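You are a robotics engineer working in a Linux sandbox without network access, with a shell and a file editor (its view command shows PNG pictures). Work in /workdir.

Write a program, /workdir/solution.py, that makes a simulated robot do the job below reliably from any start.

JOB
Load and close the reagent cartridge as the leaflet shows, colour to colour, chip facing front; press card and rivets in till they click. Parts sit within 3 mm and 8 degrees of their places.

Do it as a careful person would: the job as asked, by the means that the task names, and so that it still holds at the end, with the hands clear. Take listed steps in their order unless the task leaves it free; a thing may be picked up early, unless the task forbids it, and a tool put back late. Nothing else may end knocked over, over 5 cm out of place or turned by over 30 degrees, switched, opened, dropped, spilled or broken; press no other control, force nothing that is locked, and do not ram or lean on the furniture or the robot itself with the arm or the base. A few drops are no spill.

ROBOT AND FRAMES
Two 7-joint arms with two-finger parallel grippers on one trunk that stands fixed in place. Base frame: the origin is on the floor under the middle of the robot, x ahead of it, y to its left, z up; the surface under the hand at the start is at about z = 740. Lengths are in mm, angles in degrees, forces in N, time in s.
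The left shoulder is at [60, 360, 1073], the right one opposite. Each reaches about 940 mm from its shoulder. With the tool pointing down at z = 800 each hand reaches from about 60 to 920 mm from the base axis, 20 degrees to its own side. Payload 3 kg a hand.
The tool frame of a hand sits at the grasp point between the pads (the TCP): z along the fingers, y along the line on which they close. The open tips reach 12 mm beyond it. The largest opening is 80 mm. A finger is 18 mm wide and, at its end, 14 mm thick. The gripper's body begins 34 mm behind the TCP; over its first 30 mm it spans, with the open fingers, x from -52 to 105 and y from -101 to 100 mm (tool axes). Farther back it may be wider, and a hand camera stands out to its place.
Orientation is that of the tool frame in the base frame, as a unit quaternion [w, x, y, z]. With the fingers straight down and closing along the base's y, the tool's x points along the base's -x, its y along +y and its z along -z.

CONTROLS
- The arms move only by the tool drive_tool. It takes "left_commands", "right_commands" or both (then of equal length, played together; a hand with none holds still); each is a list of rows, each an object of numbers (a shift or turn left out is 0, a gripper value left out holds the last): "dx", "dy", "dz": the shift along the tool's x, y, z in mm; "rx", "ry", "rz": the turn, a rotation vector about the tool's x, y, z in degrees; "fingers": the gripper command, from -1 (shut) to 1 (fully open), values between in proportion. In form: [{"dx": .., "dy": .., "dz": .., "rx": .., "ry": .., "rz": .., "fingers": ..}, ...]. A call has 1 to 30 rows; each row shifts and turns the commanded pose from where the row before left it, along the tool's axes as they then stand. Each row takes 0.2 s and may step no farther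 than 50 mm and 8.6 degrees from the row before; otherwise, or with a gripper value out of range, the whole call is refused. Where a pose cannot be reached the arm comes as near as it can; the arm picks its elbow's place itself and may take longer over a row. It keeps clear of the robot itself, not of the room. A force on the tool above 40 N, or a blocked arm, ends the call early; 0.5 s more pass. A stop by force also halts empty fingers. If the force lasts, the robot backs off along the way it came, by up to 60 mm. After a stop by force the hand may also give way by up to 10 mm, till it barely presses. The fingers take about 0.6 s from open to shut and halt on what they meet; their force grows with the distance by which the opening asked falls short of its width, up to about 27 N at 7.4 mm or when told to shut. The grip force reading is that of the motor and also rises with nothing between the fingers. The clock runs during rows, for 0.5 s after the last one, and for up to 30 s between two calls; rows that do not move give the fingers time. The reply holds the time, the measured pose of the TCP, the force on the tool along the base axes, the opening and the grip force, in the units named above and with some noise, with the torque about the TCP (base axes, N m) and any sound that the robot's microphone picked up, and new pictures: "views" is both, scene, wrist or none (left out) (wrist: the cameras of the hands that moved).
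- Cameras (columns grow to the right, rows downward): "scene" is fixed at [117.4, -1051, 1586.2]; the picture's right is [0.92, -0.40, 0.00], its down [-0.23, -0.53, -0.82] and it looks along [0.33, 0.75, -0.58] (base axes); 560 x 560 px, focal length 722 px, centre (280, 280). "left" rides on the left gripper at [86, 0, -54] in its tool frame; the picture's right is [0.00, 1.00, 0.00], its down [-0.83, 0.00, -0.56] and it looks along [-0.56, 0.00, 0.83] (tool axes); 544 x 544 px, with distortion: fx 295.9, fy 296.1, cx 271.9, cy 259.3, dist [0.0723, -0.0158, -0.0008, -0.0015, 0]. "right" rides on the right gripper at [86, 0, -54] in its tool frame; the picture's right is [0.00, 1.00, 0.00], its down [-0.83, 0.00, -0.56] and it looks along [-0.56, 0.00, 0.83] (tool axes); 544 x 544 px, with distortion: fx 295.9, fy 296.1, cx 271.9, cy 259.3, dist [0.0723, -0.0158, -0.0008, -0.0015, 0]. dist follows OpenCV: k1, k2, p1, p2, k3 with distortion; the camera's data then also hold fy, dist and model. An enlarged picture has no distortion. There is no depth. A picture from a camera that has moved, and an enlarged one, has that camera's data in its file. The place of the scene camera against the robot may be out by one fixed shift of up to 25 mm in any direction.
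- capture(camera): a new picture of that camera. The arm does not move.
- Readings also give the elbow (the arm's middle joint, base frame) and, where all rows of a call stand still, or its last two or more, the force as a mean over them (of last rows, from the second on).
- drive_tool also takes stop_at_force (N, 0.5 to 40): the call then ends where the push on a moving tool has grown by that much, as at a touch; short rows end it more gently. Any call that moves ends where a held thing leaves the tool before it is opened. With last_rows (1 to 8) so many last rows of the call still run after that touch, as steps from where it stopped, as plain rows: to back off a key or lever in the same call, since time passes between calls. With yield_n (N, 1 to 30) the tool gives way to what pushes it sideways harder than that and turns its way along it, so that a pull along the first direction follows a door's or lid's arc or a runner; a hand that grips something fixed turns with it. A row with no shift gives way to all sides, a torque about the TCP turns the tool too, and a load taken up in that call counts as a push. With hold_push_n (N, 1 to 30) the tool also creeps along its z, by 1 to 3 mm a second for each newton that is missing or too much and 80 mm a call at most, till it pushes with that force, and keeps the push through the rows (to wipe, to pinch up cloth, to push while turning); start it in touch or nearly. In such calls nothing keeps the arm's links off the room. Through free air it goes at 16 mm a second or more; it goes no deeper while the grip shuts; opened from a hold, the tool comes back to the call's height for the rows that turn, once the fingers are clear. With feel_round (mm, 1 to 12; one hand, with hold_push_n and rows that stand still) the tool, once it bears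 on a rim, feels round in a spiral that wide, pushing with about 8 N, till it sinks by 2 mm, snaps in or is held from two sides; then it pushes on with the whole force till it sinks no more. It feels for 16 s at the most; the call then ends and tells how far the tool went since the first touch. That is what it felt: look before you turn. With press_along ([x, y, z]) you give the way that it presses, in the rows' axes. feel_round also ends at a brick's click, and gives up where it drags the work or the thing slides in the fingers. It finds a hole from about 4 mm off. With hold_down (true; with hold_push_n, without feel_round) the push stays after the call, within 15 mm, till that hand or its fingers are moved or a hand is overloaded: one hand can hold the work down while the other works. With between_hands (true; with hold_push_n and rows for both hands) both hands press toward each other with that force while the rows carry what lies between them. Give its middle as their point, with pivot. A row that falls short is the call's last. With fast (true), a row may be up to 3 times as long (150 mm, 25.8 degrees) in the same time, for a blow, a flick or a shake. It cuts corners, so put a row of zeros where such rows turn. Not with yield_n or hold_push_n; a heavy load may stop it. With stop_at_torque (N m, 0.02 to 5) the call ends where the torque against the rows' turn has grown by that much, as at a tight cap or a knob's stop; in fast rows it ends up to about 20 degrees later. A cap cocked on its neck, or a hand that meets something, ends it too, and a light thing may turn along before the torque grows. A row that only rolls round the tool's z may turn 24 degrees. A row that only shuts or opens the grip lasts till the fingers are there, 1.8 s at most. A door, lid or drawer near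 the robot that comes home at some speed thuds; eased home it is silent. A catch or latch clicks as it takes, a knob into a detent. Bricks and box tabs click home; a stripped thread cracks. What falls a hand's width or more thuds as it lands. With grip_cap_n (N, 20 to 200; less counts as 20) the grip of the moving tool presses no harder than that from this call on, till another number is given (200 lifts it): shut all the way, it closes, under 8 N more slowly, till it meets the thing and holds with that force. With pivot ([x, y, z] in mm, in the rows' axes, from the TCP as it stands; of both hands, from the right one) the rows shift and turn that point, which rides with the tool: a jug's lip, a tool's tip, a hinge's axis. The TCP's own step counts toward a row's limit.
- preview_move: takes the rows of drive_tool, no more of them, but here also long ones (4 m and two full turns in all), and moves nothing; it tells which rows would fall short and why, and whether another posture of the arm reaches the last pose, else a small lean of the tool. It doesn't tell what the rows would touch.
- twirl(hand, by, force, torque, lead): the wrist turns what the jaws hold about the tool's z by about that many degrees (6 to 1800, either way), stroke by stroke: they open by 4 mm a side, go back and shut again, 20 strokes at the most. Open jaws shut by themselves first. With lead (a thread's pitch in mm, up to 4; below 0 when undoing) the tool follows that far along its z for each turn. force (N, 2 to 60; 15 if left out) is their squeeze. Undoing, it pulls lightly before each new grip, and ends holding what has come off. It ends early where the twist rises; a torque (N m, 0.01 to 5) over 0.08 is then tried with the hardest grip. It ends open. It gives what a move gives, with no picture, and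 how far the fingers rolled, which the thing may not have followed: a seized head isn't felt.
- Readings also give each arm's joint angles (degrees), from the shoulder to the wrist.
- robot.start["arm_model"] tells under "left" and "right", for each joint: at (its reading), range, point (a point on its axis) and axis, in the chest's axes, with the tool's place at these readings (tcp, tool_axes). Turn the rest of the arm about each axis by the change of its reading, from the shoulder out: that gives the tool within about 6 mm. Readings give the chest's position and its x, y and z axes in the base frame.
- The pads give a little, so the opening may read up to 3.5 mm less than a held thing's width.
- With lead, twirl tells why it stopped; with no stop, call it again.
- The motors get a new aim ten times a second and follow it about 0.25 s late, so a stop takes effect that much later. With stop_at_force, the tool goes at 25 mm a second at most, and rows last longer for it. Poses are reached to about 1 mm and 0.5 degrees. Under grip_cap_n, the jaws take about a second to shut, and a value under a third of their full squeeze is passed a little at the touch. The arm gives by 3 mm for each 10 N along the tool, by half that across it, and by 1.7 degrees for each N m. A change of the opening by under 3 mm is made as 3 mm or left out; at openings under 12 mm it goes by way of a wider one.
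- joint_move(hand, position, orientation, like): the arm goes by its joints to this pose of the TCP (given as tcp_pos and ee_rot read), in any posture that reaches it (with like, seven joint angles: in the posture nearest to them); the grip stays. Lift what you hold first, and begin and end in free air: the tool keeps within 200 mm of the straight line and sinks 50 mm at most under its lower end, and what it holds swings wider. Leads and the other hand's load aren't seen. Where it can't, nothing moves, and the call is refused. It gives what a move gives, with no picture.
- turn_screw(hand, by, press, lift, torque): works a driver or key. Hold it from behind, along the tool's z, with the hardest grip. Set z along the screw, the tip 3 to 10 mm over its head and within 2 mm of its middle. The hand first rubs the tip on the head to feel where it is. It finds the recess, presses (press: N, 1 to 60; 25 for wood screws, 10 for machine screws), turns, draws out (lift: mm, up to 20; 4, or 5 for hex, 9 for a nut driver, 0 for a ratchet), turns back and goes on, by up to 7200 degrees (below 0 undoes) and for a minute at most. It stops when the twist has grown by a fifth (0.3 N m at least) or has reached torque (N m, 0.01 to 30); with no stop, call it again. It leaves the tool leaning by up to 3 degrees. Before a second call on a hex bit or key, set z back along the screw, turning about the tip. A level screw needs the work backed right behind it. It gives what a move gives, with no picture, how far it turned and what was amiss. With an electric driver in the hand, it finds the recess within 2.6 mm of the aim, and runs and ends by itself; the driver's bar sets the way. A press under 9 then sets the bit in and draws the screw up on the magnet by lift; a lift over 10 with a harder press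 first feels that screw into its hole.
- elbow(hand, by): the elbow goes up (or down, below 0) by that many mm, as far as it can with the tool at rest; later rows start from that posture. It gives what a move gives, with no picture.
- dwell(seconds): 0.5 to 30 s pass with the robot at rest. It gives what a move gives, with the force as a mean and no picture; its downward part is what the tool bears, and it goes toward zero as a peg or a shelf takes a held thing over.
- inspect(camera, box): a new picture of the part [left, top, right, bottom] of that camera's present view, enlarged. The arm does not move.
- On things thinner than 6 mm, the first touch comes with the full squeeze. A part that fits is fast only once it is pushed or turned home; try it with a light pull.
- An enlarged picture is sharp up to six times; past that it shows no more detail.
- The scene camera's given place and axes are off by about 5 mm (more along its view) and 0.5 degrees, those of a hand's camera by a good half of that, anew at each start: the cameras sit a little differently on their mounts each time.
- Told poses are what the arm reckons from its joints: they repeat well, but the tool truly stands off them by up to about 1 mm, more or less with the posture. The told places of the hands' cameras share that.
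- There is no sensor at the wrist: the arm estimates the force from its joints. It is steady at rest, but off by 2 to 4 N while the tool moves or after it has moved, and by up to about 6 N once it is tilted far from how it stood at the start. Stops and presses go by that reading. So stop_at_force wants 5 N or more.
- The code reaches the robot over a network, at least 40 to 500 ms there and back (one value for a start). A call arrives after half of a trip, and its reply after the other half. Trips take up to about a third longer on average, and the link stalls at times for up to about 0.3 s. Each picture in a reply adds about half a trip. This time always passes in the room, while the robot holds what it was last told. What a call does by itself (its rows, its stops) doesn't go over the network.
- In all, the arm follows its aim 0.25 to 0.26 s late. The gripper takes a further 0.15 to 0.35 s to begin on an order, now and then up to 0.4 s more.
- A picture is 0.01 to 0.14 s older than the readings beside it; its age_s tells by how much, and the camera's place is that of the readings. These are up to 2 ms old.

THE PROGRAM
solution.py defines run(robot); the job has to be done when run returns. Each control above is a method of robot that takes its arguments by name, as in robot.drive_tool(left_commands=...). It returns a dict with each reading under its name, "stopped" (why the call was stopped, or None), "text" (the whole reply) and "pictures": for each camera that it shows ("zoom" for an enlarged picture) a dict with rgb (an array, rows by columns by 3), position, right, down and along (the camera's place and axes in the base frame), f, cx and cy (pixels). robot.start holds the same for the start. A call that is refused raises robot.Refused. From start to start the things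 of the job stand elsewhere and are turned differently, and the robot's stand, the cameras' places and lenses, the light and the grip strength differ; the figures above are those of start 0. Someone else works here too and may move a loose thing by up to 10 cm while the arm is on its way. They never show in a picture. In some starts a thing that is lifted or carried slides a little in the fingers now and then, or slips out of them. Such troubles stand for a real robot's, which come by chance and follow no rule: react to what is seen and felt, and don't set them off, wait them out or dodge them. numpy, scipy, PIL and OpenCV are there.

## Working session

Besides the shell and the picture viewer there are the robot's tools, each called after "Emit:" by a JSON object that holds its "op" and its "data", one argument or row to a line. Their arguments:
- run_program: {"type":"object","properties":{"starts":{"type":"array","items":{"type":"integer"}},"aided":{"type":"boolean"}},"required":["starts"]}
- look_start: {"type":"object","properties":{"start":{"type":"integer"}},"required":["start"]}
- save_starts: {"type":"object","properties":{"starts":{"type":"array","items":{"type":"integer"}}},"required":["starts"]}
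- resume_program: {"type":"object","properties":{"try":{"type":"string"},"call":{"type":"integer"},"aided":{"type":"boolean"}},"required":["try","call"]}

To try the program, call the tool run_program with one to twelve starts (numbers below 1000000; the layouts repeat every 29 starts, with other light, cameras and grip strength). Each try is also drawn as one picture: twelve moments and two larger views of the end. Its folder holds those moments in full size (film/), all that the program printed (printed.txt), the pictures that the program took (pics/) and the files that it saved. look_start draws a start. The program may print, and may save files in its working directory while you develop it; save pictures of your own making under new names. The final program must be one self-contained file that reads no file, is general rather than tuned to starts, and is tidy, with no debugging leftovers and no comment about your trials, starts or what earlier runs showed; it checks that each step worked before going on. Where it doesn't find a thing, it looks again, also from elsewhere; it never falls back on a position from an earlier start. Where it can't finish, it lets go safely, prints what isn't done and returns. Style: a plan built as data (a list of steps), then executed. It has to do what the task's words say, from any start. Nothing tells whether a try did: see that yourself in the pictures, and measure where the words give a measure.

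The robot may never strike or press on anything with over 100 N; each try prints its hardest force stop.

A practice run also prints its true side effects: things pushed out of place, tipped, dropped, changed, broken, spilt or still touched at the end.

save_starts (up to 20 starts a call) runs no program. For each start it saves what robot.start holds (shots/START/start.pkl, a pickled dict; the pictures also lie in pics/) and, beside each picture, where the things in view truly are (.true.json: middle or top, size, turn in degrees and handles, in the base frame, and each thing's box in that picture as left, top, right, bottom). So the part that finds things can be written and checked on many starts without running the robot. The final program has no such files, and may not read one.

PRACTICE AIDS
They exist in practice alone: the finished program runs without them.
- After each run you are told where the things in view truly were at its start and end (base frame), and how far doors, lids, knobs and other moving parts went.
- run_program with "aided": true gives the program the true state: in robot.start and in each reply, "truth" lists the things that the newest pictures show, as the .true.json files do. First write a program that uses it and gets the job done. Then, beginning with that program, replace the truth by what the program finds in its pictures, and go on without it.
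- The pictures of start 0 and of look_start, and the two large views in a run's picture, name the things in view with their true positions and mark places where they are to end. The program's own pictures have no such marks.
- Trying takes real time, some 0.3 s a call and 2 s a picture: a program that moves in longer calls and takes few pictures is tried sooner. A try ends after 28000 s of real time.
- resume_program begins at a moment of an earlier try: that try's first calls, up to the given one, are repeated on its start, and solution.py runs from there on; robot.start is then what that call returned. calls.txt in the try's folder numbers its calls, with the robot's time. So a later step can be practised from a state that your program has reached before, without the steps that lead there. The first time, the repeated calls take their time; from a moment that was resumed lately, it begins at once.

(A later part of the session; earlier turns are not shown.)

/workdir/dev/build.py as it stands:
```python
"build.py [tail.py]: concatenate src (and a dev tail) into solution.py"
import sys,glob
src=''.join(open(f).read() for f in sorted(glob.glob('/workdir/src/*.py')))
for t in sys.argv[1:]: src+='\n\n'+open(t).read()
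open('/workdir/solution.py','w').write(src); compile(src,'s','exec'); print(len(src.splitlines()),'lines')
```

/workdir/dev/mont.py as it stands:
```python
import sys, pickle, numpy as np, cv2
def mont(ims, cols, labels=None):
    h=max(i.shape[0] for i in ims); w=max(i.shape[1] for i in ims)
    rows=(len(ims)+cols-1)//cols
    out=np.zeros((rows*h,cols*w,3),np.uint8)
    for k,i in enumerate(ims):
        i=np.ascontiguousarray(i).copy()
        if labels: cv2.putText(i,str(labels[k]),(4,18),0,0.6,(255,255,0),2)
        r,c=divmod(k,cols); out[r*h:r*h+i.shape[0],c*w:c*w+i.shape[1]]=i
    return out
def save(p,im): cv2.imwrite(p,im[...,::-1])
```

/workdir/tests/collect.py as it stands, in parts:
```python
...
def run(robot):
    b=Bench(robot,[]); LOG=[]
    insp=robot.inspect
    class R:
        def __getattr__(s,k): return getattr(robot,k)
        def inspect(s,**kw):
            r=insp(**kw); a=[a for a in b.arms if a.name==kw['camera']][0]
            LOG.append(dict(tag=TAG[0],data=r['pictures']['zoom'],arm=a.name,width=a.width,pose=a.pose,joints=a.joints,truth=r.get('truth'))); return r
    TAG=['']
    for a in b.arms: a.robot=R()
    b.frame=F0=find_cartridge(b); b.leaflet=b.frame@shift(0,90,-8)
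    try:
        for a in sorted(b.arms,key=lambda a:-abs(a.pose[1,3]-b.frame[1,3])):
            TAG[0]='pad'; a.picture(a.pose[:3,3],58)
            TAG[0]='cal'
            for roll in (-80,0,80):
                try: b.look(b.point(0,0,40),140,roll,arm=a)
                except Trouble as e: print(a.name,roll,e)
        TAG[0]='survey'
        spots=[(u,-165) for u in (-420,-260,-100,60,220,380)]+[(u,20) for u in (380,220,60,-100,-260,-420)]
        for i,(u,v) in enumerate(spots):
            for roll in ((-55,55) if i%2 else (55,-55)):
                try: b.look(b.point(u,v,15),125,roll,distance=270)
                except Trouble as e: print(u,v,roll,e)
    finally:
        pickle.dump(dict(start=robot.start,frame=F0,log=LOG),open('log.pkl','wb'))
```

View /workdir/tmp/a.png

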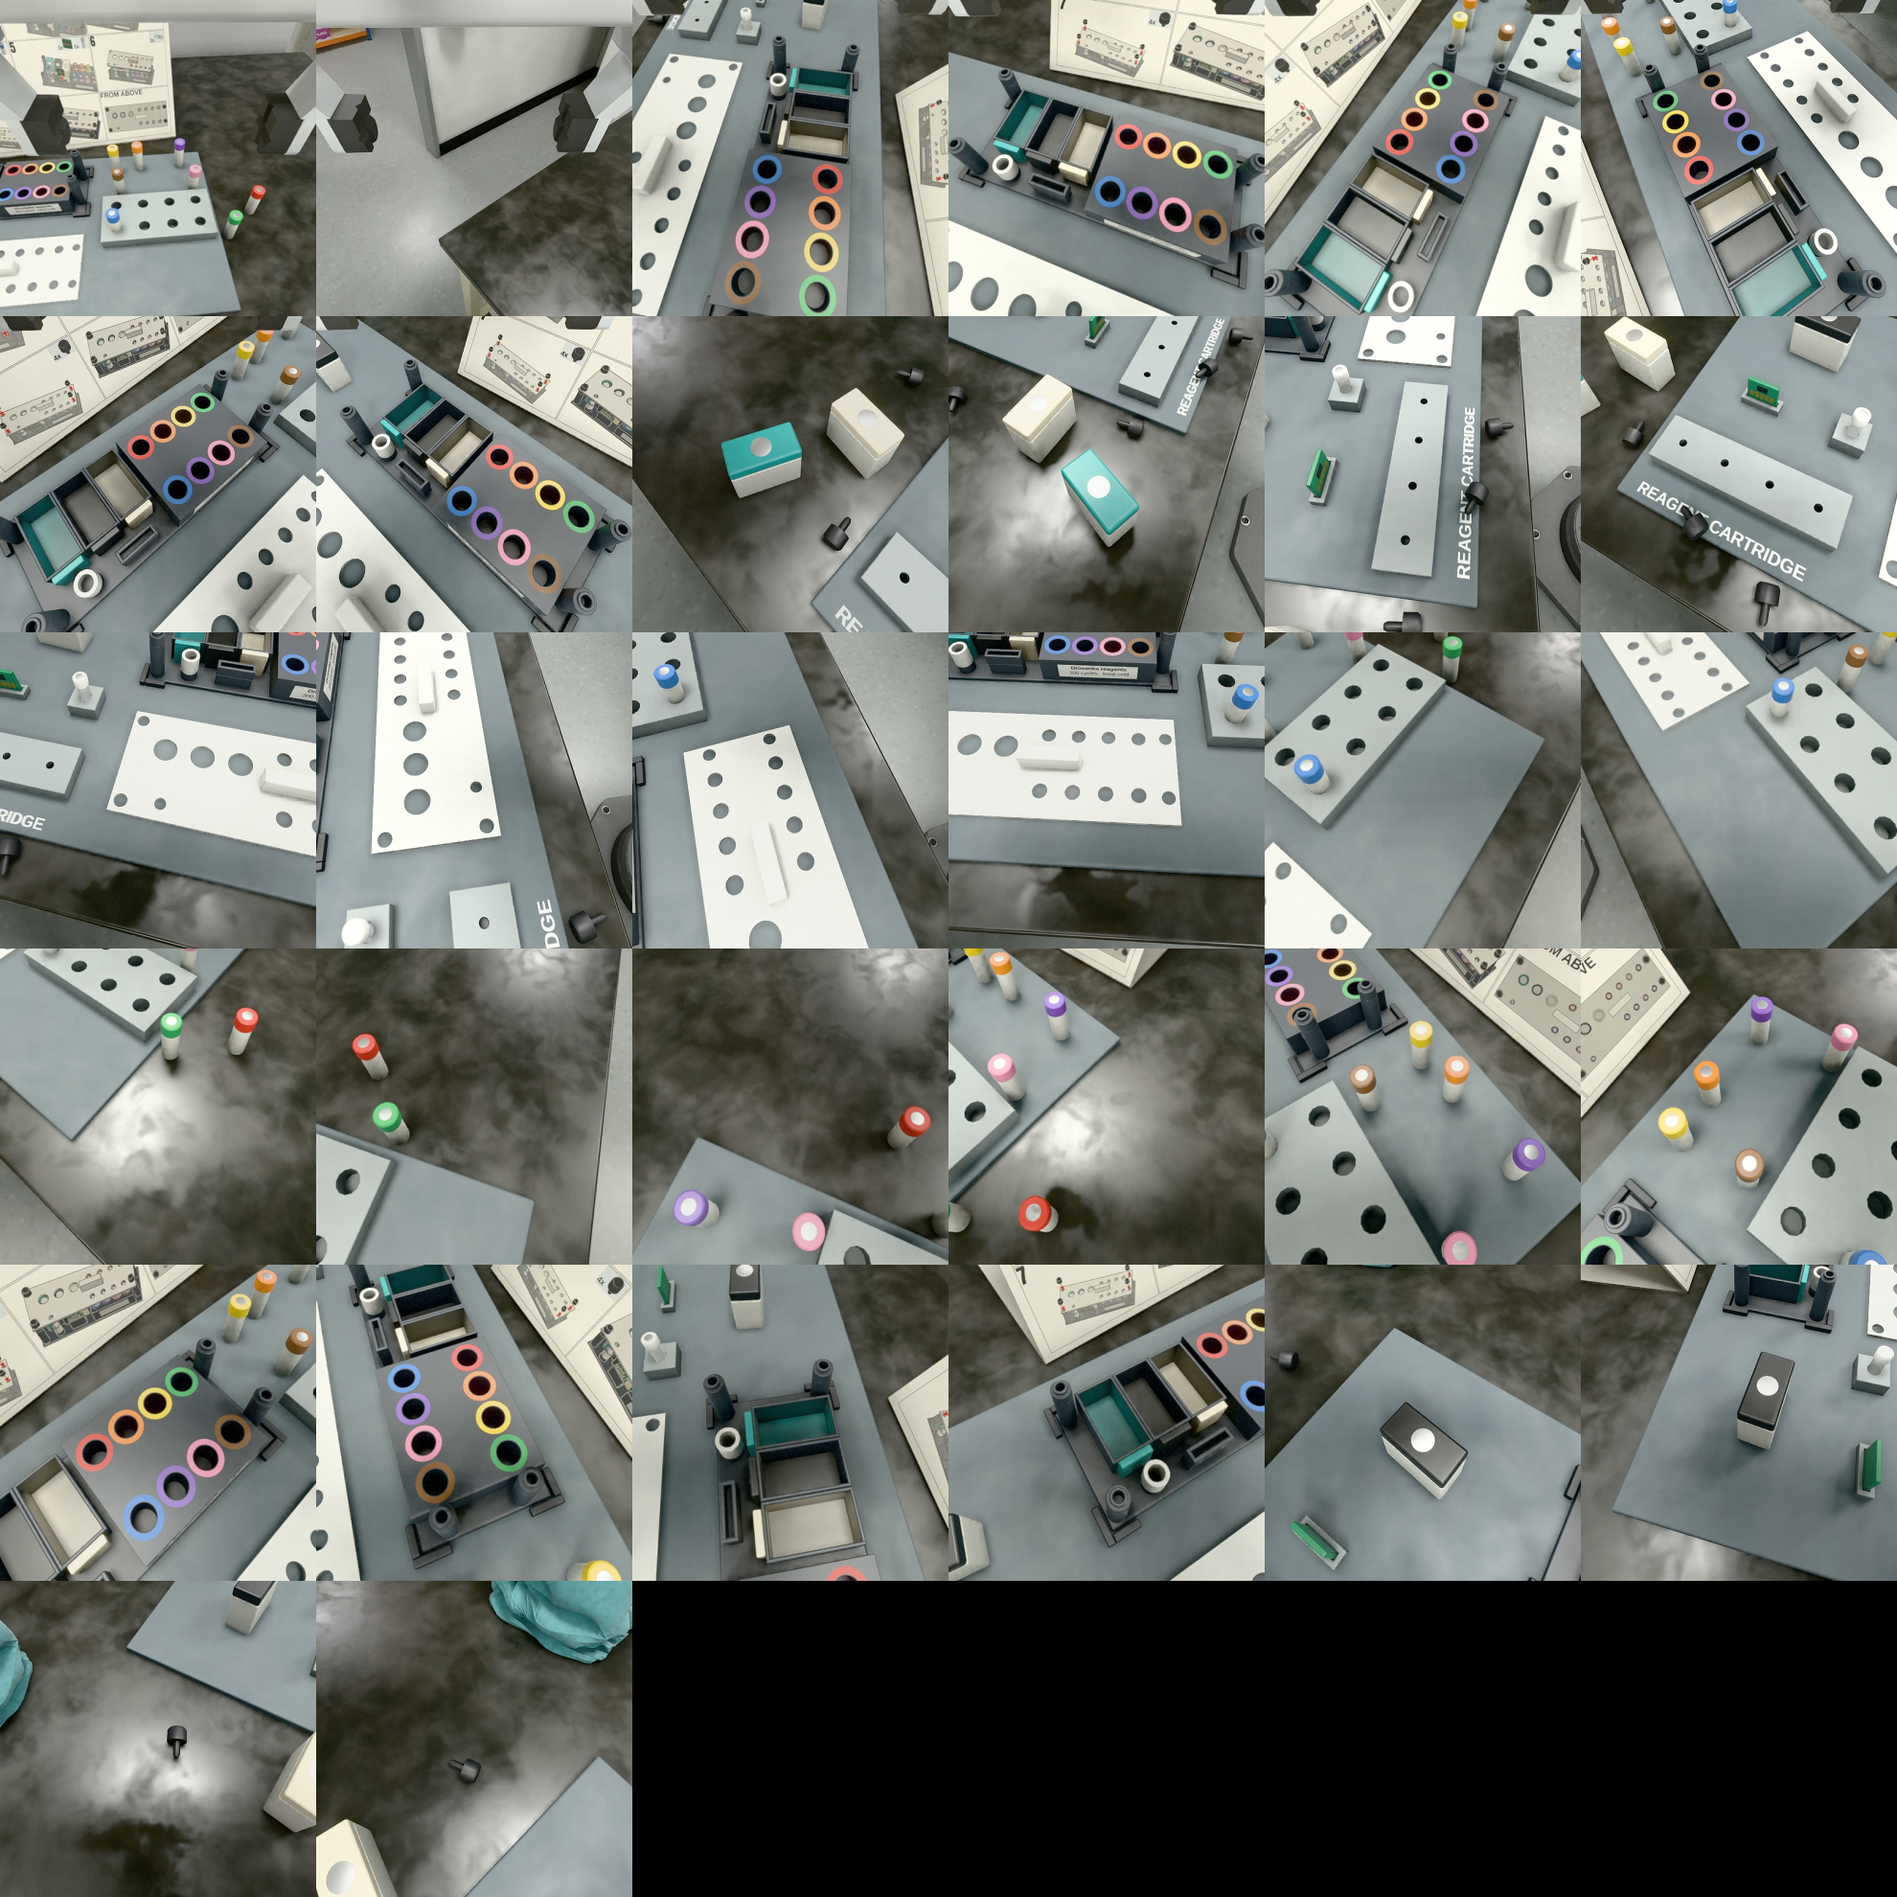

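```bash
cd /workdir && sed -i "s/TAG\[0\]='pad'; a.picture(a.pose\[:3,3\],58)/TAG[0]='pad'; a.set_opening(50); a.drive(None,None); a.picture(a.pose[:3,3],48); a.set_opening(80)/" tests/collect.py && python3 dev/build.py tests/collect.py
```

```text
933 lines
```

Emit:
{"op": "run_program", "data": {
  "starts": [1,2,4,5,8,11,14,16,18,20,23,28],
  "aided": true
}}

```text
start 1: the program ran to its end; ended at 181 s after 78 calls; force stops 0; side effects: none; picture: runs/013_start1/film.png
truly, at the start (base frame, mm): red reagent vial middle [587.0, -434.0, 767.0], turned -107.0 degrees; orange reagent vial middle [668.0, -287.0, 775.0], turned 115.0 degrees; yellow reagent vial middle [741.0, -258.0, 775.0], turned 163.0 degrees; green reagent vial middle [651.0, -389.0, 775.0], turned -165.0 degrees; blue reagent vial middle [576.0, -239.0, 777.0], turned -95.0 degrees; purple reagent vial middle [656.0, -437.0, 767.0], turned 28.0 degrees; pink reagent vial middle [514.0, -442.0, 767.0], turned -49.0 degrees; brown reagent vial middle [614.0, -284.0, 777.0], turned -95.0 degrees; teal buffer tank middle [751.0, 256.0, 775.0], turned -127.0 degrees; black buffer tank middle [784.0, 99.0, 775.0], turned -9.0 degrees; cream buffer tank middle [598.0, 316.0, 754.0], turned 94.0 degrees; white pooled library tube middle [606.0, 122.0, 772.0], turned -95.0 degrees; cartridge cover middle [545.0, -54.0, 760.0], turned -95.0 degrees; green chip card middle [613.0, 207.0, 766.0], turned -95.0 degrees; push rivet middle [639.0, 212.0, 756.0], turned -63.0 degrees; push rivet middle [570.0, 223.0, 756.0], turned -37.0 degrees
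truly, at the end (base frame, mm): red reagent vial middle [587.0, -434.0, 767.0], turned -107.0 degrees; orange reagent vial middle [668.0, -287.0, 775.0], turned 115.0 degrees; yellow reagent vial middle [741.0, -258.0, 775.0], turned 163.0 degrees; green reagent vial middle [651.0, -389.0, 775.0], turned -165.0 degrees; blue reagent vial middle [576.0, -239.0, 777.0], turned -95.0 degrees; purple reagent vial middle [656.0, -437.0, 767.0], turned 28.0 degrees; pink reagent vial middle [514.0, -442.0, 767.0], turned -49.0 degrees; brown reagent vial middle [614.0, -284.0, 777.0], turned -95.0 degrees; teal buffer tank middle [751.0, 256.0, 775.0], turned -127.0 degrees; black buffer tank middle [784.0, 99.0, 775.0], turned -9.0 degrees; cream buffer tank middle [598.0, 316.0, 754.0], turned 94.0 degrees; white pooled library tube middle [606.0, 122.0, 772.0], turned -95.0 degrees; cartridge cover middle [545.0, -54.0, 760.0], turned -95.0 degrees; green chip card middle [613.0, 207.0, 766.0], turned -95.0 degrees; push rivet middle [639.0, 212.0, 756.0], turned -63.0 degrees; push rivet middle [570.0, 223.0, 756.0], turned -37.0 degrees

start 2: the program ran to its end; ended at 147 s after 76 calls; force stops 0; side effects: none; picture: runs/013_start2/film.png
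truly, at the start (base frame, mm): red reagent vial middle [506.0, -491.0, 767.0], turned 13.0 degrees; orange reagent vial middle [664.0, -347.0, 775.0], turned 99.0 degrees; yellow reagent vial middle [712.0, -299.0, 775.0], turned 148.0 degrees; green reagent vial middle [577.0, -496.0, 748.0], turned -9.0 degrees; blue reagent vial middle [580.0, -310.0, 777.0], turned -91.0 degrees; purple reagent vial middle [670.0, -425.0, 775.0], turned -123.0 degrees; pink reagent vial middle [609.0, -527.0, 748.0], turned 45.0 degrees; brown reagent vial middle [725.0, -351.0, 775.0], turned -102.0 degrees; teal buffer tank middle [532.0, 310.0, 767.0], turned -165.0 degrees; black buffer tank middle [758.0, 66.0, 775.0], turned 170.0 degrees; cream buffer tank middle [686.0, 125.0, 775.0], turned 175.0 degrees; white pooled library tube middle [566.0, 50.0, 770.0], turned -20.0 degrees; cartridge cover middle [538.0, -127.0, 760.0], turned -91.0 degrees; green chip card middle [591.0, 137.0, 766.0], turned -91.0 degrees; push rivet middle [731.0, 244.0, 749.0], turned -12.0 degrees; push rivet middle [559.0, 119.0, 756.0], turned 19.0 degrees
truly, at the end (base frame, mm): red reagent vial middle [506.0, -491.0, 767.0], turned 13.0 degrees; orange reagent vial middle [664.0, -347.0, 775.0], turned 99.0 degrees; yellow reagent vial middle [712.0, -299.0, 775.0], turned 148.0 degrees; green reagent vial middle [577.0, -496.0, 748.0], turned -9.0 degrees; blue reagent vial middle [580.0, -310.0, 777.0], turned -91.0 degrees; purple reagent vial middle [670.0, -425.0, 775.0], turned -123.0 degrees; pink reagent vial middle [609.0, -527.0, 748.0], turned 45.0 degrees; brown reagent vial middle [725.0, -351.0, 775.0], turned -102.0 degrees; teal buffer tank middle [532.0, 310.0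, 767.0], turned -165.0 degrees; black buffer tank middle [758.0, 66.0, 775.0], turned 170.0 degrees; cream buffer tank middle [686.0, 125.0, 775.0], turned 175.0 degrees; white pooled library tube middle [566.0, 50.0, 770.0], turned -20.0 degrees; cartridge cover middle [538.0, -127.0, 760.0], turned -91.0 degrees; green chip card middle [591.0, 137.0, 766.0], turned -91.0 degrees; push rivet middle [731.0, 244.0, 749.0], turned -12.0 degrees; push rivet middle [559.0, 119.0, 756.0], turned 19.0 degrees

start 4: the program ran to its end; ended at 152 s after 69 calls; force stops 0; side effects: none; picture: runs/013_start4/film.png
truly, at the start (base frame, mm): red reagent vial middle [624.0, -527.0, 748.0], turned 154.0 degrees; orange reagent vial middle [564.0, -377.0, 777.0], turned -96.0 degrees; yellow reagent vial middle [716.0, -347.0, 775.0], turned 56.0 degrees; green reagent vial middle [668.0, -399.0, 775.0], turned 179.0 degrees; blue reagent vial middle [751.0, -267.0, 775.0], turned -105.0 degrees; purple reagent vial middle [640.0, -567.0, 748.0], turned -168.0 degrees; pink reagent vial middle [485.0, -514.0, 767.0], turned -68.0 degrees; brown reagent vial middle [679.0, -347.0, 775.0], turned -49.0 degrees; teal buffer tank middle [652.0, 116.0, 775.0], turned 177.0 degrees; black buffer tank middle [777.0, 19.0, 775.0], turned 143.0 degrees; cream buffer tank middle [599.0, 210.0, 772.0], turned 4.0 degrees; white pooled library tube middle [604.0, 25.0, 772.0], turned -96.0 degrees; cartridge cover middle [540.0, -149.0, 760.0], turned -96.0 degrees; green chip card middle [612.0, 110.0, 766.0], turned -96.0 degrees; push rivet middle [500.0, 120.0, 757.0], turned -128.0 degrees; push rivet middle [770.0, 194.0, 748.0], turned 120.0 degrees
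truly, at the end (base frame, mm): red reagent vial middle [624.0, -527.0, 748.0], turned 154.0 degrees; orange reagent vial middle [564.0, -377.0, 777.0], turned -96.0 degrees; yellow reagent vial middle [716.0, -347.0, 775.0], turned 56.0 degrees; green reagent vial middle [668.0, -399.0, 775.0], turned 179.0 degrees; blue reagent vial middle [751.0, -267.0, 775.0], turned -105.0 degrees; purple reagent vial middle [640.0, -567.0, 748.0], turned -168.0 degrees; pink reagent vial middle [485.0, -514.0, 767.0], turned -68.0 degrees; brown reagent vial middle [679.0, -347.0, 775.0], turned -49.0 degrees; teal buffer tank middle [652.0, 116.0, 775.0], turned 177.0 degrees; black buffer tank middle [777.0, 19.0, 775.0], turned 143.0 degrees; cream buffer tank middle [599.0, 210.0, 772.0], turned 4.0 degrees; white pooled library tube middle [604.0, 25.0, 772.0], turned -96.0 degrees; cartridge cover middle [540.0, -149.0, 760.0], turned -96.0 degrees; green chip card middle [612.0, 110.0, 766.0], turned -96.0 degrees; push rivet middle [500.0, 120.0, 757.0], turned -128.0 degrees; push rivet middle [770.0, 194.0, 748.0], turned 120.0 degrees
left -80 no hand can look there
left 80 no hand can look there

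start 5: the program ran to its end; ended at 162 s after 77 calls; force stops 0; side effects: none; picture: runs/013_start5/film.png
truly, at the start (base frame, mm): red reagent vial middle [710.0, -373.0, 775.0], turned 42.0 degrees; orange reagent vial middle [682.0, -207.0, 775.0], turned 123.0 degrees; yellow reagent vial middle [740.0, -269.0, 775.0], turned -46.0 degrees; green reagent vial middle [671.0, -301.0, 775.0], turned -46.0 degrees; blue reagent vial middle [602.0, -216.0, 777.0], turned -93.0 degrees; purple reagent vial middle [565.0, -314.0, 775.0], turned -141.0 degrees; pink reagent vial middle [524.0, -388.0, 767.0], turned 164.0 degrees; brown reagent vial middle [765.0, -202.0, 775.0], turned -65.0 degrees; teal buffer tank middle [786.0, 204.0, 775.0], turned 21.0 degrees; black buffer tank middle [835.0, 126.0, 754.0], turned 62.0 degrees; cream buffer tank middle [629.0, 336.0, 767.0], turned -66.0 degrees; white pooled library tube middle [598.0, 156.0, 770.0], turned -92.0 degrees; cartridge cover middle [565.0, -32.0, 760.0], turned -93.0 degrees; green chip card middle [626.0, 230.0, 766.0], turned -93.0 degrees; push rivet middle [799.0, 336.0, 748.0], turned -16.0 degrees; push rivet middle [523.0, 333.0, 749.0], turned -17.0 degrees
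truly, at the end (base frame, mm): red reagent vial middle [710.0, -373.0, 775.0], turned 42.0 degrees; orange reagent vial middle [682.0, -207.0, 775.0], turned 123.0 degrees; yellow reagent vial middle [740.0, -269.0, 775.0], turned -46.0 degrees; green reagent vial middle [671.0, -301.0, 775.0], turned -46.0 degrees; blue reagent vial middle [602.0, -216.0, 777.0], turned -93.0 degrees; purple reagent vial middle [565.0, -314.0, 775.0], turned -141.0 degrees; pink reagent vial middle [524.0, -388.0, 767.0], turned 164.0 degrees; brown reagent vial middle [765.0, -202.0, 775.0], turned -65.0 degrees; teal buffer tank middle [786.0, 204.0, 775.0], turned 21.0 degrees; black buffer tank middle [835.0, 126.0, 754.0], turned 62.0 degrees; cream buffer tank middle [629.0, 336.0, 767.0], turned -66.0 degrees; white pooled library tube middle [598.0, 156.0, 770.0], turned -92.0 degrees; cartridge cover middle [565.0, -32.0, 760.0], turned -93.0 degrees; green chip card middle [626.0, 230.0, 766.0], turned -93.0 degrees; push rivet middle [799.0, 336.0, 748.0], turned -16.0 degrees; push rivet middle [523.0, 333.0, 749.0], turned -17.0 degrees

start 8: the program ran to its end; ended at 121 s after 63 calls; force stops 0; side effects: none; picture: runs/013_start8/film.png
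truly, at the start (base frame, mm): red reagent vial middle [513.0, -737.0, 775.0], turned 57.0 degrees; orange reagent vial middle [629.0, -622.0, 775.0], turned -125.0 degrees; yellow reagent vial middle [695.0, -668.0, 775.0], turned 40.0 degrees; green reagent vial middle [531.0, -860.0, 767.0], turned -55.0 degrees; blue reagent vial middle [627.0, -673.0, 775.0], turned -62.0 degrees; purple reagent vial middle [648.0, -721.0, 775.0], turned -33.0 degrees; pink reagent vial middle [584.0, -813.0, 767.0], turned 78.0 degrees; brown reagent vial middle [587.0, -684.0, 777.0], turned -92.0 degrees; teal buffer tank middle [598.0, -73.0, 767.0], turned 100.0 degrees; black buffer tank middle [765.0, -177.0, 772.0], turned 72.0 degrees; cream buffer tank middle [709.0, -67.0, 767.0], turned 19.0 degrees; white pooled library tube middle [596.0, -310.0, 770.0], turned -13.0 degrees; cartridge cover middle [508.0, -456.0, 760.0], turned -92.0 degrees; green chip card middle [566.0, -193.0, 766.0], turned -92.0 degrees; push rivet middle [672.0, -156.0, 756.0], turned 24.0 degrees; push rivet middle [516.0, -100.0, 748.0], turned -120.0 degrees
truly, at the end (base frame, mm): red reagent vial middle [513.0, -737.0, 775.0], turned 57.0 degrees; orange reagent vial middle [629.0, -622.0, 775.0], turned -125.0 degrees; yellow reagent vial middle [695.0, -668.0, 775.0], turned 40.0 degrees; green reagent vial middle [531.0, -860.0, 767.0], turned -55.0 degrees; blue reagent vial middle [627.0, -673.0, 775.0], turned -62.0 degrees; purple reagent vial middle [648.0, -721.0, 775.0], turned -33.0 degrees; pink reagent vial middle [584.0, -813.0, 767.0], turned 78.0 degrees; brown reagent vial middle [587.0, -684.0, 777.0], turned -92.0 degrees; teal buffer tank middle [598.0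, -73.0, 767.0], turned 100.0 degrees; black buffer tank middle [765.0, -177.0, 772.0], turned 72.0 degrees; cream buffer tank middle [709.0, -67.0, 767.0], turned 19.0 degrees; white pooled library tube middle [596.0, -310.0, 770.0], turned -13.0 degrees; cartridge cover middle [508.0, -456.0, 760.0], turned -92.0 degrees; green chip card middle [566.0, -193.0, 766.0], turned -92.0 degrees; push rivet middle [672.0, -156.0, 756.0], turned 24.0 degrees; push rivet middle [516.0, -100.0, 748.0], turned -120.0 degrees
left -80 no hand can look there
left 0 no hand can look there
left 80 no hand can look there

start 11: the program ran to its end; ended at 155 s after 66 calls; force stops 0; side effects: none; picture: runs/013_start11/film.png
truly, at the start (base frame, mm): red reagent vial middle [577.0, -215.0, 767.0], turned 2.0 degrees; orange reagent vial middle [686.0, -46.0, 775.0], turned -37.0 degrees; yellow reagent vial middle [633.0, -12.0, 777.0], turned -92.0 degrees; green reagent vial middle [671.0, -81.0, 775.0], turned 107.0 degrees; blue reagent vial middle [771.0, 34.0, 775.0], turned 123.0 degrees; purple reagent vial middle [680.0, -190.0, 767.0], turned -178.0 degrees; pink reagent vial middle [657.0, -225.0, 767.0], turned 51.0 degrees; brown reagent vial middle [725.0, -15.0, 775.0], turned 132.0 degrees; teal buffer tank middle [770.0, 408.0, 775.0], turned -72.0 degrees; black buffer tank middle [838.0, 491.0, 767.0], turned -129.0 degrees; cream buffer tank middle [626.0, 589.0, 767.0], turned -160.0 degrees; white pooled library tube middle [606.0, 352.0, 772.0], turned -92.0 degrees; cartridge cover middle [552.0, 174.0, 760.0], turned -92.0 degrees; green chip card middle [609.0, 437.0, 766.0], turned -92.0 degrees; push rivet middle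 [531.0, 553.0, 749.0], turned 3.0 degrees; push rivet middle [571.0, 427.0, 756.0], turned 83.0 degrees
truly, at the end (base frame, mm): red reagent vial middle [577.0, -215.0, 767.0], turned 2.0 degrees; orange reagent vial middle [686.0, -46.0, 775.0], turned -37.0 degrees; yellow reagent vial middle [633.0, -12.0, 777.0], turned -92.0 degrees; green reagent vial middle [671.0, -81.0, 775.0], turned 107.0 degrees; blue reagent vial middle [771.0, 34.0, 775.0], turned 123.0 degrees; purple reagent vial middle [680.0, -190.0, 767.0], turned -178.0 degrees; pink reagent vial middle [657.0, -225.0, 767.0], turned 51.0 degrees; brown reagent vial middle [725.0, -15.0, 775.0], turned 132.0 degrees; teal buffer tank middle [770.0, 408.0, 775.0], turned -72.0 degrees; black buffer tank middle [838.0, 491.0, 767.0], turned -129.0 degrees; cream buffer tank middle [626.0, 589.0, 767.0], turned -160.0 degrees; white pooled library tube middle [606.0, 352.0, 772.0], turned -92.0 degrees; cartridge cover middle [552.0, 174.0, 760.0], turned -92.0 degrees; green chip card middle [609.0, 437.0, 766.0], turned -92.0 degrees; push rivet middle [531.0, 553.0, 749.0], turned 3.0 degrees; push rivet middle [571.0, 427.0, 756.0], turned 83.0 degrees
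right -80 no hand can look there
right 0 no hand can look there
right 80 no hand can look there

start 14: the program ran to its end; ended at 182 s after 72 calls; force stops 0; side effects: none; picture: runs/013_start14/film.png
truly, at the start (base frame, mm): red reagent vial middle [589.0, -370.0, 767.0], turned 35.0 degrees; orange reagent vial middle [716.0, -238.0, 775.0], turned -120.0 degrees; yellow reagent vial middle [785.0, -202.0, 775.0], turned -83.0 degrees; green reagent vial middle [694.0, -409.0, 767.0], turned -94.0 degrees; blue reagent vial middle [623.0, -190.0, 777.0], turned -87.0 degrees; purple reagent vial middle [635.0, -357.0, 767.0], turned -174.0 degrees; pink reagent vial middle [768.0, -370.0, 748.0], turned -170.0 degrees; brown reagent vial middle [727.0, -177.0, 775.0], turned 150.0 degrees; teal buffer tank middle [670.0, 381.0, 754.0], turned -162.0 degrees; black buffer tank middle [772.0, 222.0, 775.0], turned -75.0 degrees; cream buffer tank middle [755.0, 376.0, 754.0], turned 62.0 degrees; white pooled library tube middle [608.0, 171.0, 772.0], turned -87.0 degrees; cartridge cover middle [569.0, -11.0, 760.0], turned -87.0 degrees; green chip card middle [604.0, 256.0, 766.0], turned -87.0 degrees; push rivet middle [546.0, 372.0, 748.0], turned -175.0 degrees; push rivet middle [560.0, 289.0, 757.0], turned 124.0 degrees
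truly, at the end (base frame, mm): red reagent vial middle [589.0, -370.0, 767.0], turned 35.0 degrees; orange reagent vial middle [716.0, -238.0, 775.0], turned -120.0 degrees; yellow reagent vial middle [785.0, -202.0, 775.0], turned -83.0 degrees; green reagent vial middle [694.0, -409.0, 767.0], turned -94.0 degrees; blue reagent vial middle [623.0, -190.0, 777.0], turned -87.0 degrees; purple reagent vial middle [635.0, -357.0, 767.0], turned -174.0 degrees; pink reagent vial middle [768.0, -370.0, 748.0], turned -170.0 degrees; brown reagent vial middle [727.0, -177.0, 775.0], turned 150.0 degrees; teal buffer tank middle [670.0, 381.0, 754.0], turned -162.0 degrees; black buffer tank middle [772.0, 222.0, 775.0], turned -75.0 degrees; cream buffer tank middle [755.0, 376.0, 754.0], turned 62.0 degrees; white pooled library tube middle [608.0, 171.0, 772.0], turned -87.0 degrees; cartridge cover middle [569.0, -11.0, 760.0], turned -87.0 degrees; green chip card middle [604.0, 256.0, 766.0], turned -87.0 degrees; push rivet middle [546.0, 372.0, 748.0], turned -175.0 degrees; push rivet middle [560.0, 289.0, 757.0], turned 124.0 degrees

start 16: the program ran to its end; ended at 125 s after 64 calls; force stops 0; side effects: none; picture: runs/013_start16/film.png
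truly, at the start (base frame, mm): red reagent vial middle [520.0, -604.0, 748.0], turned 155.0 degrees; orange reagent vial middle [637.0, -434.0, 775.0], turned -147.0 degrees; yellow reagent vial middle [706.0, -377.0, 775.0], turned 25.0 degrees; green reagent vial middle [640.0, -491.0, 775.0], turned -179.0 degrees; blue reagent vial middle [553.0, -380.0, 777.0], turned -96.0 degrees; purple reagent vial middle [572.0, -566.0, 767.0], turned -112.0 degrees; pink reagent vial middle [543.0, -566.0, 748.0], turned 4.0 degrees; brown reagent vial middle [650.0, -398.0, 775.0], turned 177.0 degrees; teal buffer tank middle [682.0, 56.0, 775.0], turned 2.0 degrees; black buffer tank middle [823.0, 60.0, 767.0], turned -176.0 degrees; cream buffer tank middle [762.0, 111.0, 775.0], turned 98.0 degrees; white pooled library tube middle [652.0, -9.0, 770.0], turned 143.0 degrees; cartridge cover middle [526.0, -194.0, 760.0], turned -96.0 degrees; green chip card middle [600.0, 64.0, 766.0], turned -96.0 degrees; push rivet middle [574.0, 59.0, 757.0], turned 97.0 degrees; push rivet middle [569.0, 93.0, 757.0], turned -27.0 degrees
truly, at the end (base frame, mm): red reagent vial middle [520.0, -604.0, 748.0], turned 155.0 degrees; orange reagent vial middle [637.0, -434.0, 775.0], turned -147.0 degrees; yellow reagent vial middle [706.0, -377.0, 775.0], turned 25.0 degrees; green reagent vial middle [640.0, -491.0, 775.0], turned -179.0 degrees; blue reagent vial middle [553.0, -380.0, 777.0], turned -96.0 degrees; purple reagent vial middle [572.0, -566.0, 767.0], turned -112.0 degrees; pink reagent vial middle [543.0, -566.0, 748.0], turned 4.0 degrees; brown reagent vial middle [650.0, -398.0, 775.0], turned 177.0 degrees; teal buffer tank middle [682.0, 56.0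, 775.0], turned 2.0 degrees; black buffer tank middle [823.0, 60.0, 767.0], turned -176.0 degrees; cream buffer tank middle [762.0, 111.0, 775.0], turned 98.0 degrees; white pooled library tube middle [652.0, -9.0, 770.0], turned 143.0 degrees; cartridge cover middle [526.0, -194.0, 760.0], turned -96.0 degrees; green chip card middle [600.0, 64.0, 766.0], turned -96.0 degrees; push rivet middle [574.0, 59.0, 757.0], turned 97.0 degrees; push rivet middle [569.0, 93.0, 757.0], turned -27.0 degrees
left -80 no hand can look there
left 0 no hand can look there
left 80 no hand can look there

start 18: the program ran to its end; ended at 160 s after 75 calls; force stops 0; side effects: none; picture: runs/013_start18/film.png
truly, at the start (base frame, mm): red reagent vial middle [565.0, -423.0, 767.0], turned 176.0 degrees; orange reagent vial middle [751.0, -180.0, 775.0], turned -179.0 degrees; yellow reagent vial middle [654.0, -227.0, 775.0], turned -2.0 degrees; green reagent vial middle [650.0, -387.0, 767.0], turned -7.0 degrees; blue reagent vial middle [687.0, -245.0, 775.0], turned 93.0 degrees; purple reagent vial middle [526.0, -415.0, 767.0], turned -22.0 degrees; pink reagent vial middle [505.0, -380.0, 767.0], turned 176.0 degrees; brown reagent vial middle [616.0, -245.0, 777.0], turned -92.0 degrees; teal buffer tank middle [632.0, 392.0, 767.0], turned 14.0 degrees; black buffer tank middle [681.0, 207.0, 775.0], turned 24.0 degrees; cream buffer tank middle [689.0, 303.0, 775.0], turned 7.0 degrees; white pooled library tube middle [623.0, 166.0, 770.0], turned 80.0 degrees; cartridge cover middle [522.0, -26.0, 760.0], turned 82.0 degrees; green chip card middle [595.0, 245.0, 766.0], turned -92.0 degrees; push rivet middle [751.0, 250.0, 756.0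], turned 160.0 degrees; push rivet middle [547.0, 354.0, 749.0], turned -137.0 degrees
truly, at the end (base frame, mm): red reagent vial middle [565.0, -423.0, 767.0], turned 176.0 degrees; orange reagent vial middle [751.0, -180.0, 775.0], turned -179.0 degrees; green reagent vial middle [650.0, -387.0, 767.0], turned -7.0 degrees; purple reagent vial middle [526.0, -415.0, 767.0], turned -22.0 degrees; pink reagent vial middle [505.0, -380.0, 767.0], turned 176.0 degrees; teal buffer tank middle [632.0, 392.0, 767.0], turned 14.0 degrees; black buffer tank middle [681.0, 207.0, 775.0], turned 24.0 degrees; cream buffer tank middle [689.0, 303.0, 775.0], turned 7.0 degrees; white pooled library tube middle [623.0, 166.0, 770.0], turned 80.0 degrees; cartridge cover middle [522.0, -26.0, 760.0], turned 82.0 degrees; green chip card middle [595.0, 245.0, 766.0], turned -92.0 degrees; push rivet middle [751.0, 250.0, 756.0], turned 160.0 degrees; push rivet middle [547.0, 354.0, 749.0], turned -137.0 degrees; push rivet middle [477.0, 154.0, 756.0], turned 7.0 degrees; push rivet middle [516.0, 168.0, 764.0], turned -92.0 degrees; teal lab t-shirt middle [926.0, 459.0, 784.0], its own corners (two of the hem, then the upper outer ends) [[930.0, 365.0, 743.0], [907.0, 471.0, 742.0], [1051.0, 374.0, 752.0], [863.0, 393.0, 741.0]], the middle of its top edge [962.0, 568.0, 744.0], 12% lying open

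start 20: the program ran to its end; ended at 161 s after 77 calls; force stops 0; side effects: none; picture: runs/013_start20/film.png
truly, at the start (base frame, mm): red reagent vial middle [613.0, -373.0, 767.0], turned 5.0 degrees; orange reagent vial middle [693.0, -205.0, 775.0], turned -130.0 degrees; yellow reagent vial middle [752.0, -124.0, 775.0], turned 109.0 degrees; green reagent vial middle [556.0, -383.0, 767.0], turned 162.0 degrees; blue reagent vial middle [681.0, -161.0, 775.0], turned -171.0 degrees; purple reagent vial middle [651.0, -395.0, 767.0], turned 110.0 degrees; pink reagent vial middle [725.0, -271.0, 775.0], turned -128.0 degrees; brown reagent vial middle [628.0, -225.0, 777.0], turned -88.0 degrees; teal buffer tank middle [670.0, 419.0, 767.0], turned -120.0 degrees; black buffer tank middle [682.0, 177.0, 775.0], turned 156.0 degrees; cream buffer tank middle [726.0, 300.0, 775.0], turned 57.0 degrees; white pooled library tube middle [614.0, 184.0, 770.0], turned -176.0 degrees; cartridge cover middle [530.0, -5.0, 760.0], turned -88.0 degrees; green chip card middle [566.0, 262.0, 766.0], turned -88.0 degrees; push rivet middle [491.0, 368.0, 749.0], turned -35.0 degrees; push rivet middle [454.0, 236.0, 756.0], turned -62.0 degrees
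truly, at the end (base frame, mm): red reagent vial middle [613.0, -373.0, 767.0], turned 5.0 degrees; orange reagent vial middle [693.0, -205.0, 775.0], turned -130.0 degrees; yellow reagent vial middle [752.0, -124.0, 775.0], turned 109.0 degrees; green reagent vial middle [556.0, -383.0, 767.0], turned 162.0 degrees; blue reagent vial middle [681.0, -161.0, 775.0], turned -171.0 degrees; purple reagent vial middle [651.0, -395.0, 767.0], turned 110.0 degrees; pink reagent vial middle [725.0, -271.0, 775.0], turned -128.0 degrees; brown reagent vial middle [628.0, -225.0, 777.0], turned -88.0 degrees; teal buffer tank middle [670.0, 419.0, 767.0], turned -120.0 degrees; black buffer tank middle [682.0, 177.0, 775.0], turned 156.0 degrees; cream buffer tank middle [726.0, 300.0, 775.0], turned 57.0 degrees; white pooled library tube middle [614.0, 184.0, 770.0], turned -176.0 degrees; cartridge cover middle [530.0, -5.0, 760.0], turned -88.0 degrees; green chip card middle [566.0, 262.0, 766.0], turned -88.0 degrees; push rivet middle [491.0, 368.0, 749.0], turned -35.0 degrees; push rivet middle [454.0, 236.0, 756.0], turned -62.0 degrees

start 23: the program ran to its end; ended at 172 s after 73 calls; force stops 0; side effects: none; picture: runs/013_start23/film.png
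truly, at the start (base frame, mm): red reagent vial middle [650.0, -301.0, 775.0], turned -2.0 degrees; orange reagent vial middle [678.0, -196.0, 775.0], turned -149.0 degrees; yellow reagent vial middle [644.0, -192.0, 775.0], turned -169.0 degrees; green reagent vial middle [645.0, -366.0, 775.0], turned 121.0 degrees; blue reagent vial middle [731.0, -233.0, 775.0], turned -10.0 degrees; purple reagent vial middle [711.0, -299.0, 775.0], turned -172.0 degrees; pink reagent vial middle [529.0, -425.0, 767.0], turned -153.0 degrees; brown reagent vial middle [662.0, -263.0, 775.0], turned 175.0 degrees; teal buffer tank middle [658.0, 349.0, 767.0], turned -167.0 degrees; black buffer tank middle [659.0, 170.0, 775.0], turned -129.0 degrees; cream buffer tank middle [665.0, 243.0, 775.0], turned 54.0 degrees; white pooled library tube middle [583.0, 101.0, 770.0], turned 97.0 degrees; cartridge cover middle [500.0, -77.0, 760.0], turned -110.0 degrees; green chip card middle [578.0, 233.0, 766.0], turned -91.0 degrees; push rivet middle [734.0, 259.0, 757.0], turned -46.0 degrees; push rivet middle [552.0, 339.0, 749.0], turned -26.0 degrees
truly, at the end (base frame, mm): red reagent vial middle [650.0, -301.0, 775.0], turned -2.0 degrees; green reagent vial middle [645.0, -366.0, 775.0], turned 121.0 degrees; pink reagent vial middle [529.0, -425.0, 767.0], turned -153.0 degrees; teal buffer tank middle [658.0, 349.0, 767.0], turned -167.0 degrees; black buffer tank middle [659.0, 170.0, 775.0], turned -129.0 degrees; cream buffer tank middle [665.0, 243.0, 775.0], turned 54.0 degrees; white pooled library tube middle [583.0, 101.0, 770.0], turned 97.0 degrees; cartridge cover middle [500.0, -77.0, 760.0], turned -110.0 degrees; green chip card middle [578.0,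 233.0, 766.0], turned -91.0 degrees; push rivet middle [734.0, 259.0, 757.0], turned -46.0 degrees; push rivet middle [552.0, 339.0, 749.0], turned -26.0 degrees; push rivet middle [465.0, 174.0, 757.0], turned 102.0 degrees; push rivet middle [481.0, 403.0, 749.0], turned -117.0 degrees; teal lab t-shirt middle [903.0, 455.0, 784.0], its own corners (two of the hem, then the upper outer ends) [[910.0, 361.0, 743.0], [885.0, 465.0, 742.0], [1031.0, 372.0, 752.0], [843.0, 387.0, 741.0]], the middle of its top edge [937.0, 564.0, 744.0], 12% lying open

start 28: the program ran to its end; ended at 127 s after 63 calls; force stops 0; side effects: none; picture: runs/013_start28/film.png
truly, at the start (base frame, mm): red reagent vial middle [695.0, -738.0, 775.0], turned -47.0 degrees; orange reagent vial middle [719.0, -622.0, 775.0], turned -89.0 degrees; yellow reagent vial middle [674.0, -628.0, 775.0], turned -106.0 degrees; green reagent vial middle [654.0, -767.0, 775.0], turned -105.0 degrees; blue reagent vial middle [577.0, -621.0, 777.0], turned -89.0 degrees; purple reagent vial middle [554.0, -803.0, 767.0], turned -77.0 degrees; pink reagent vial middle [579.0, -705.0, 777.0], turned -89.0 degrees; brown reagent vial middle [785.0, -541.0, 748.0], turned 90.0 degrees; teal buffer tank middle [495.0, -20.0, 767.0], turned -34.0 degrees; black buffer tank middle [745.0, -228.0, 775.0], turned -11.0 degrees; cream buffer tank middle [652.0, -69.0, 771.0], turned -17.0 degrees; white pooled library tube middle [603.0, -288.0, 770.0], turned -106.0 degrees; cartridge cover middle [529.0, -440.0, 760.0], turned -89.0 degrees; green chip card middle [572.0, -174.0, 766.0], turned -89.0 degrees; push rivet middle [720.0, -142.0, 757.0], turned 41.0 degrees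; push rivet middle [517.0, -78.0, 752.0], turned 85.0 degrees
truly, at the end (base frame, mm): red reagent vial middle [695.0, -738.0, 775.0], turned -47.0 degrees; orange reagent vial middle [719.0, -622.0, 775.0], turned -89.0 degrees; yellow reagent vial middle [674.0, -628.0, 775.0], turned -106.0 degrees; green reagent vial middle [654.0, -767.0, 775.0], turned -105.0 degrees; blue reagent vial middle [577.0, -621.0, 777.0], turned -89.0 degrees; purple reagent vial middle [554.0, -803.0, 767.0], turned -77.0 degrees; pink reagent vial middle [579.0, -705.0, 777.0], turned -89.0 degrees; brown reagent vial middle [785.0, -541.0, 748.0], turned 90.0 degrees; teal buffer tank middle [495.0, -20.0, 767.0], turned -34.0 degrees; black buffer tank middle [745.0, -228.0, 775.0], turned -11.0 degrees; cream buffer tank middle [652.0, -69.0, 771.0], turned -17.0 degrees; white pooled library tube middle [603.0, -288.0, 770.0], turned -106.0 degrees; cartridge cover middle [529.0, -440.0, 760.0], turned -89.0 degrees; green chip card middle [572.0, -174.0, 766.0], turned -89.0 degrees; push rivet middle [720.0, -142.0, 757.0], turned 41.0 degrees; push rivet middle [517.0, -78.0, 752.0], turned 85.0 degrees
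left -80 no hand can look there
left 0 no hand can look there
left 80 no hand can look there
```

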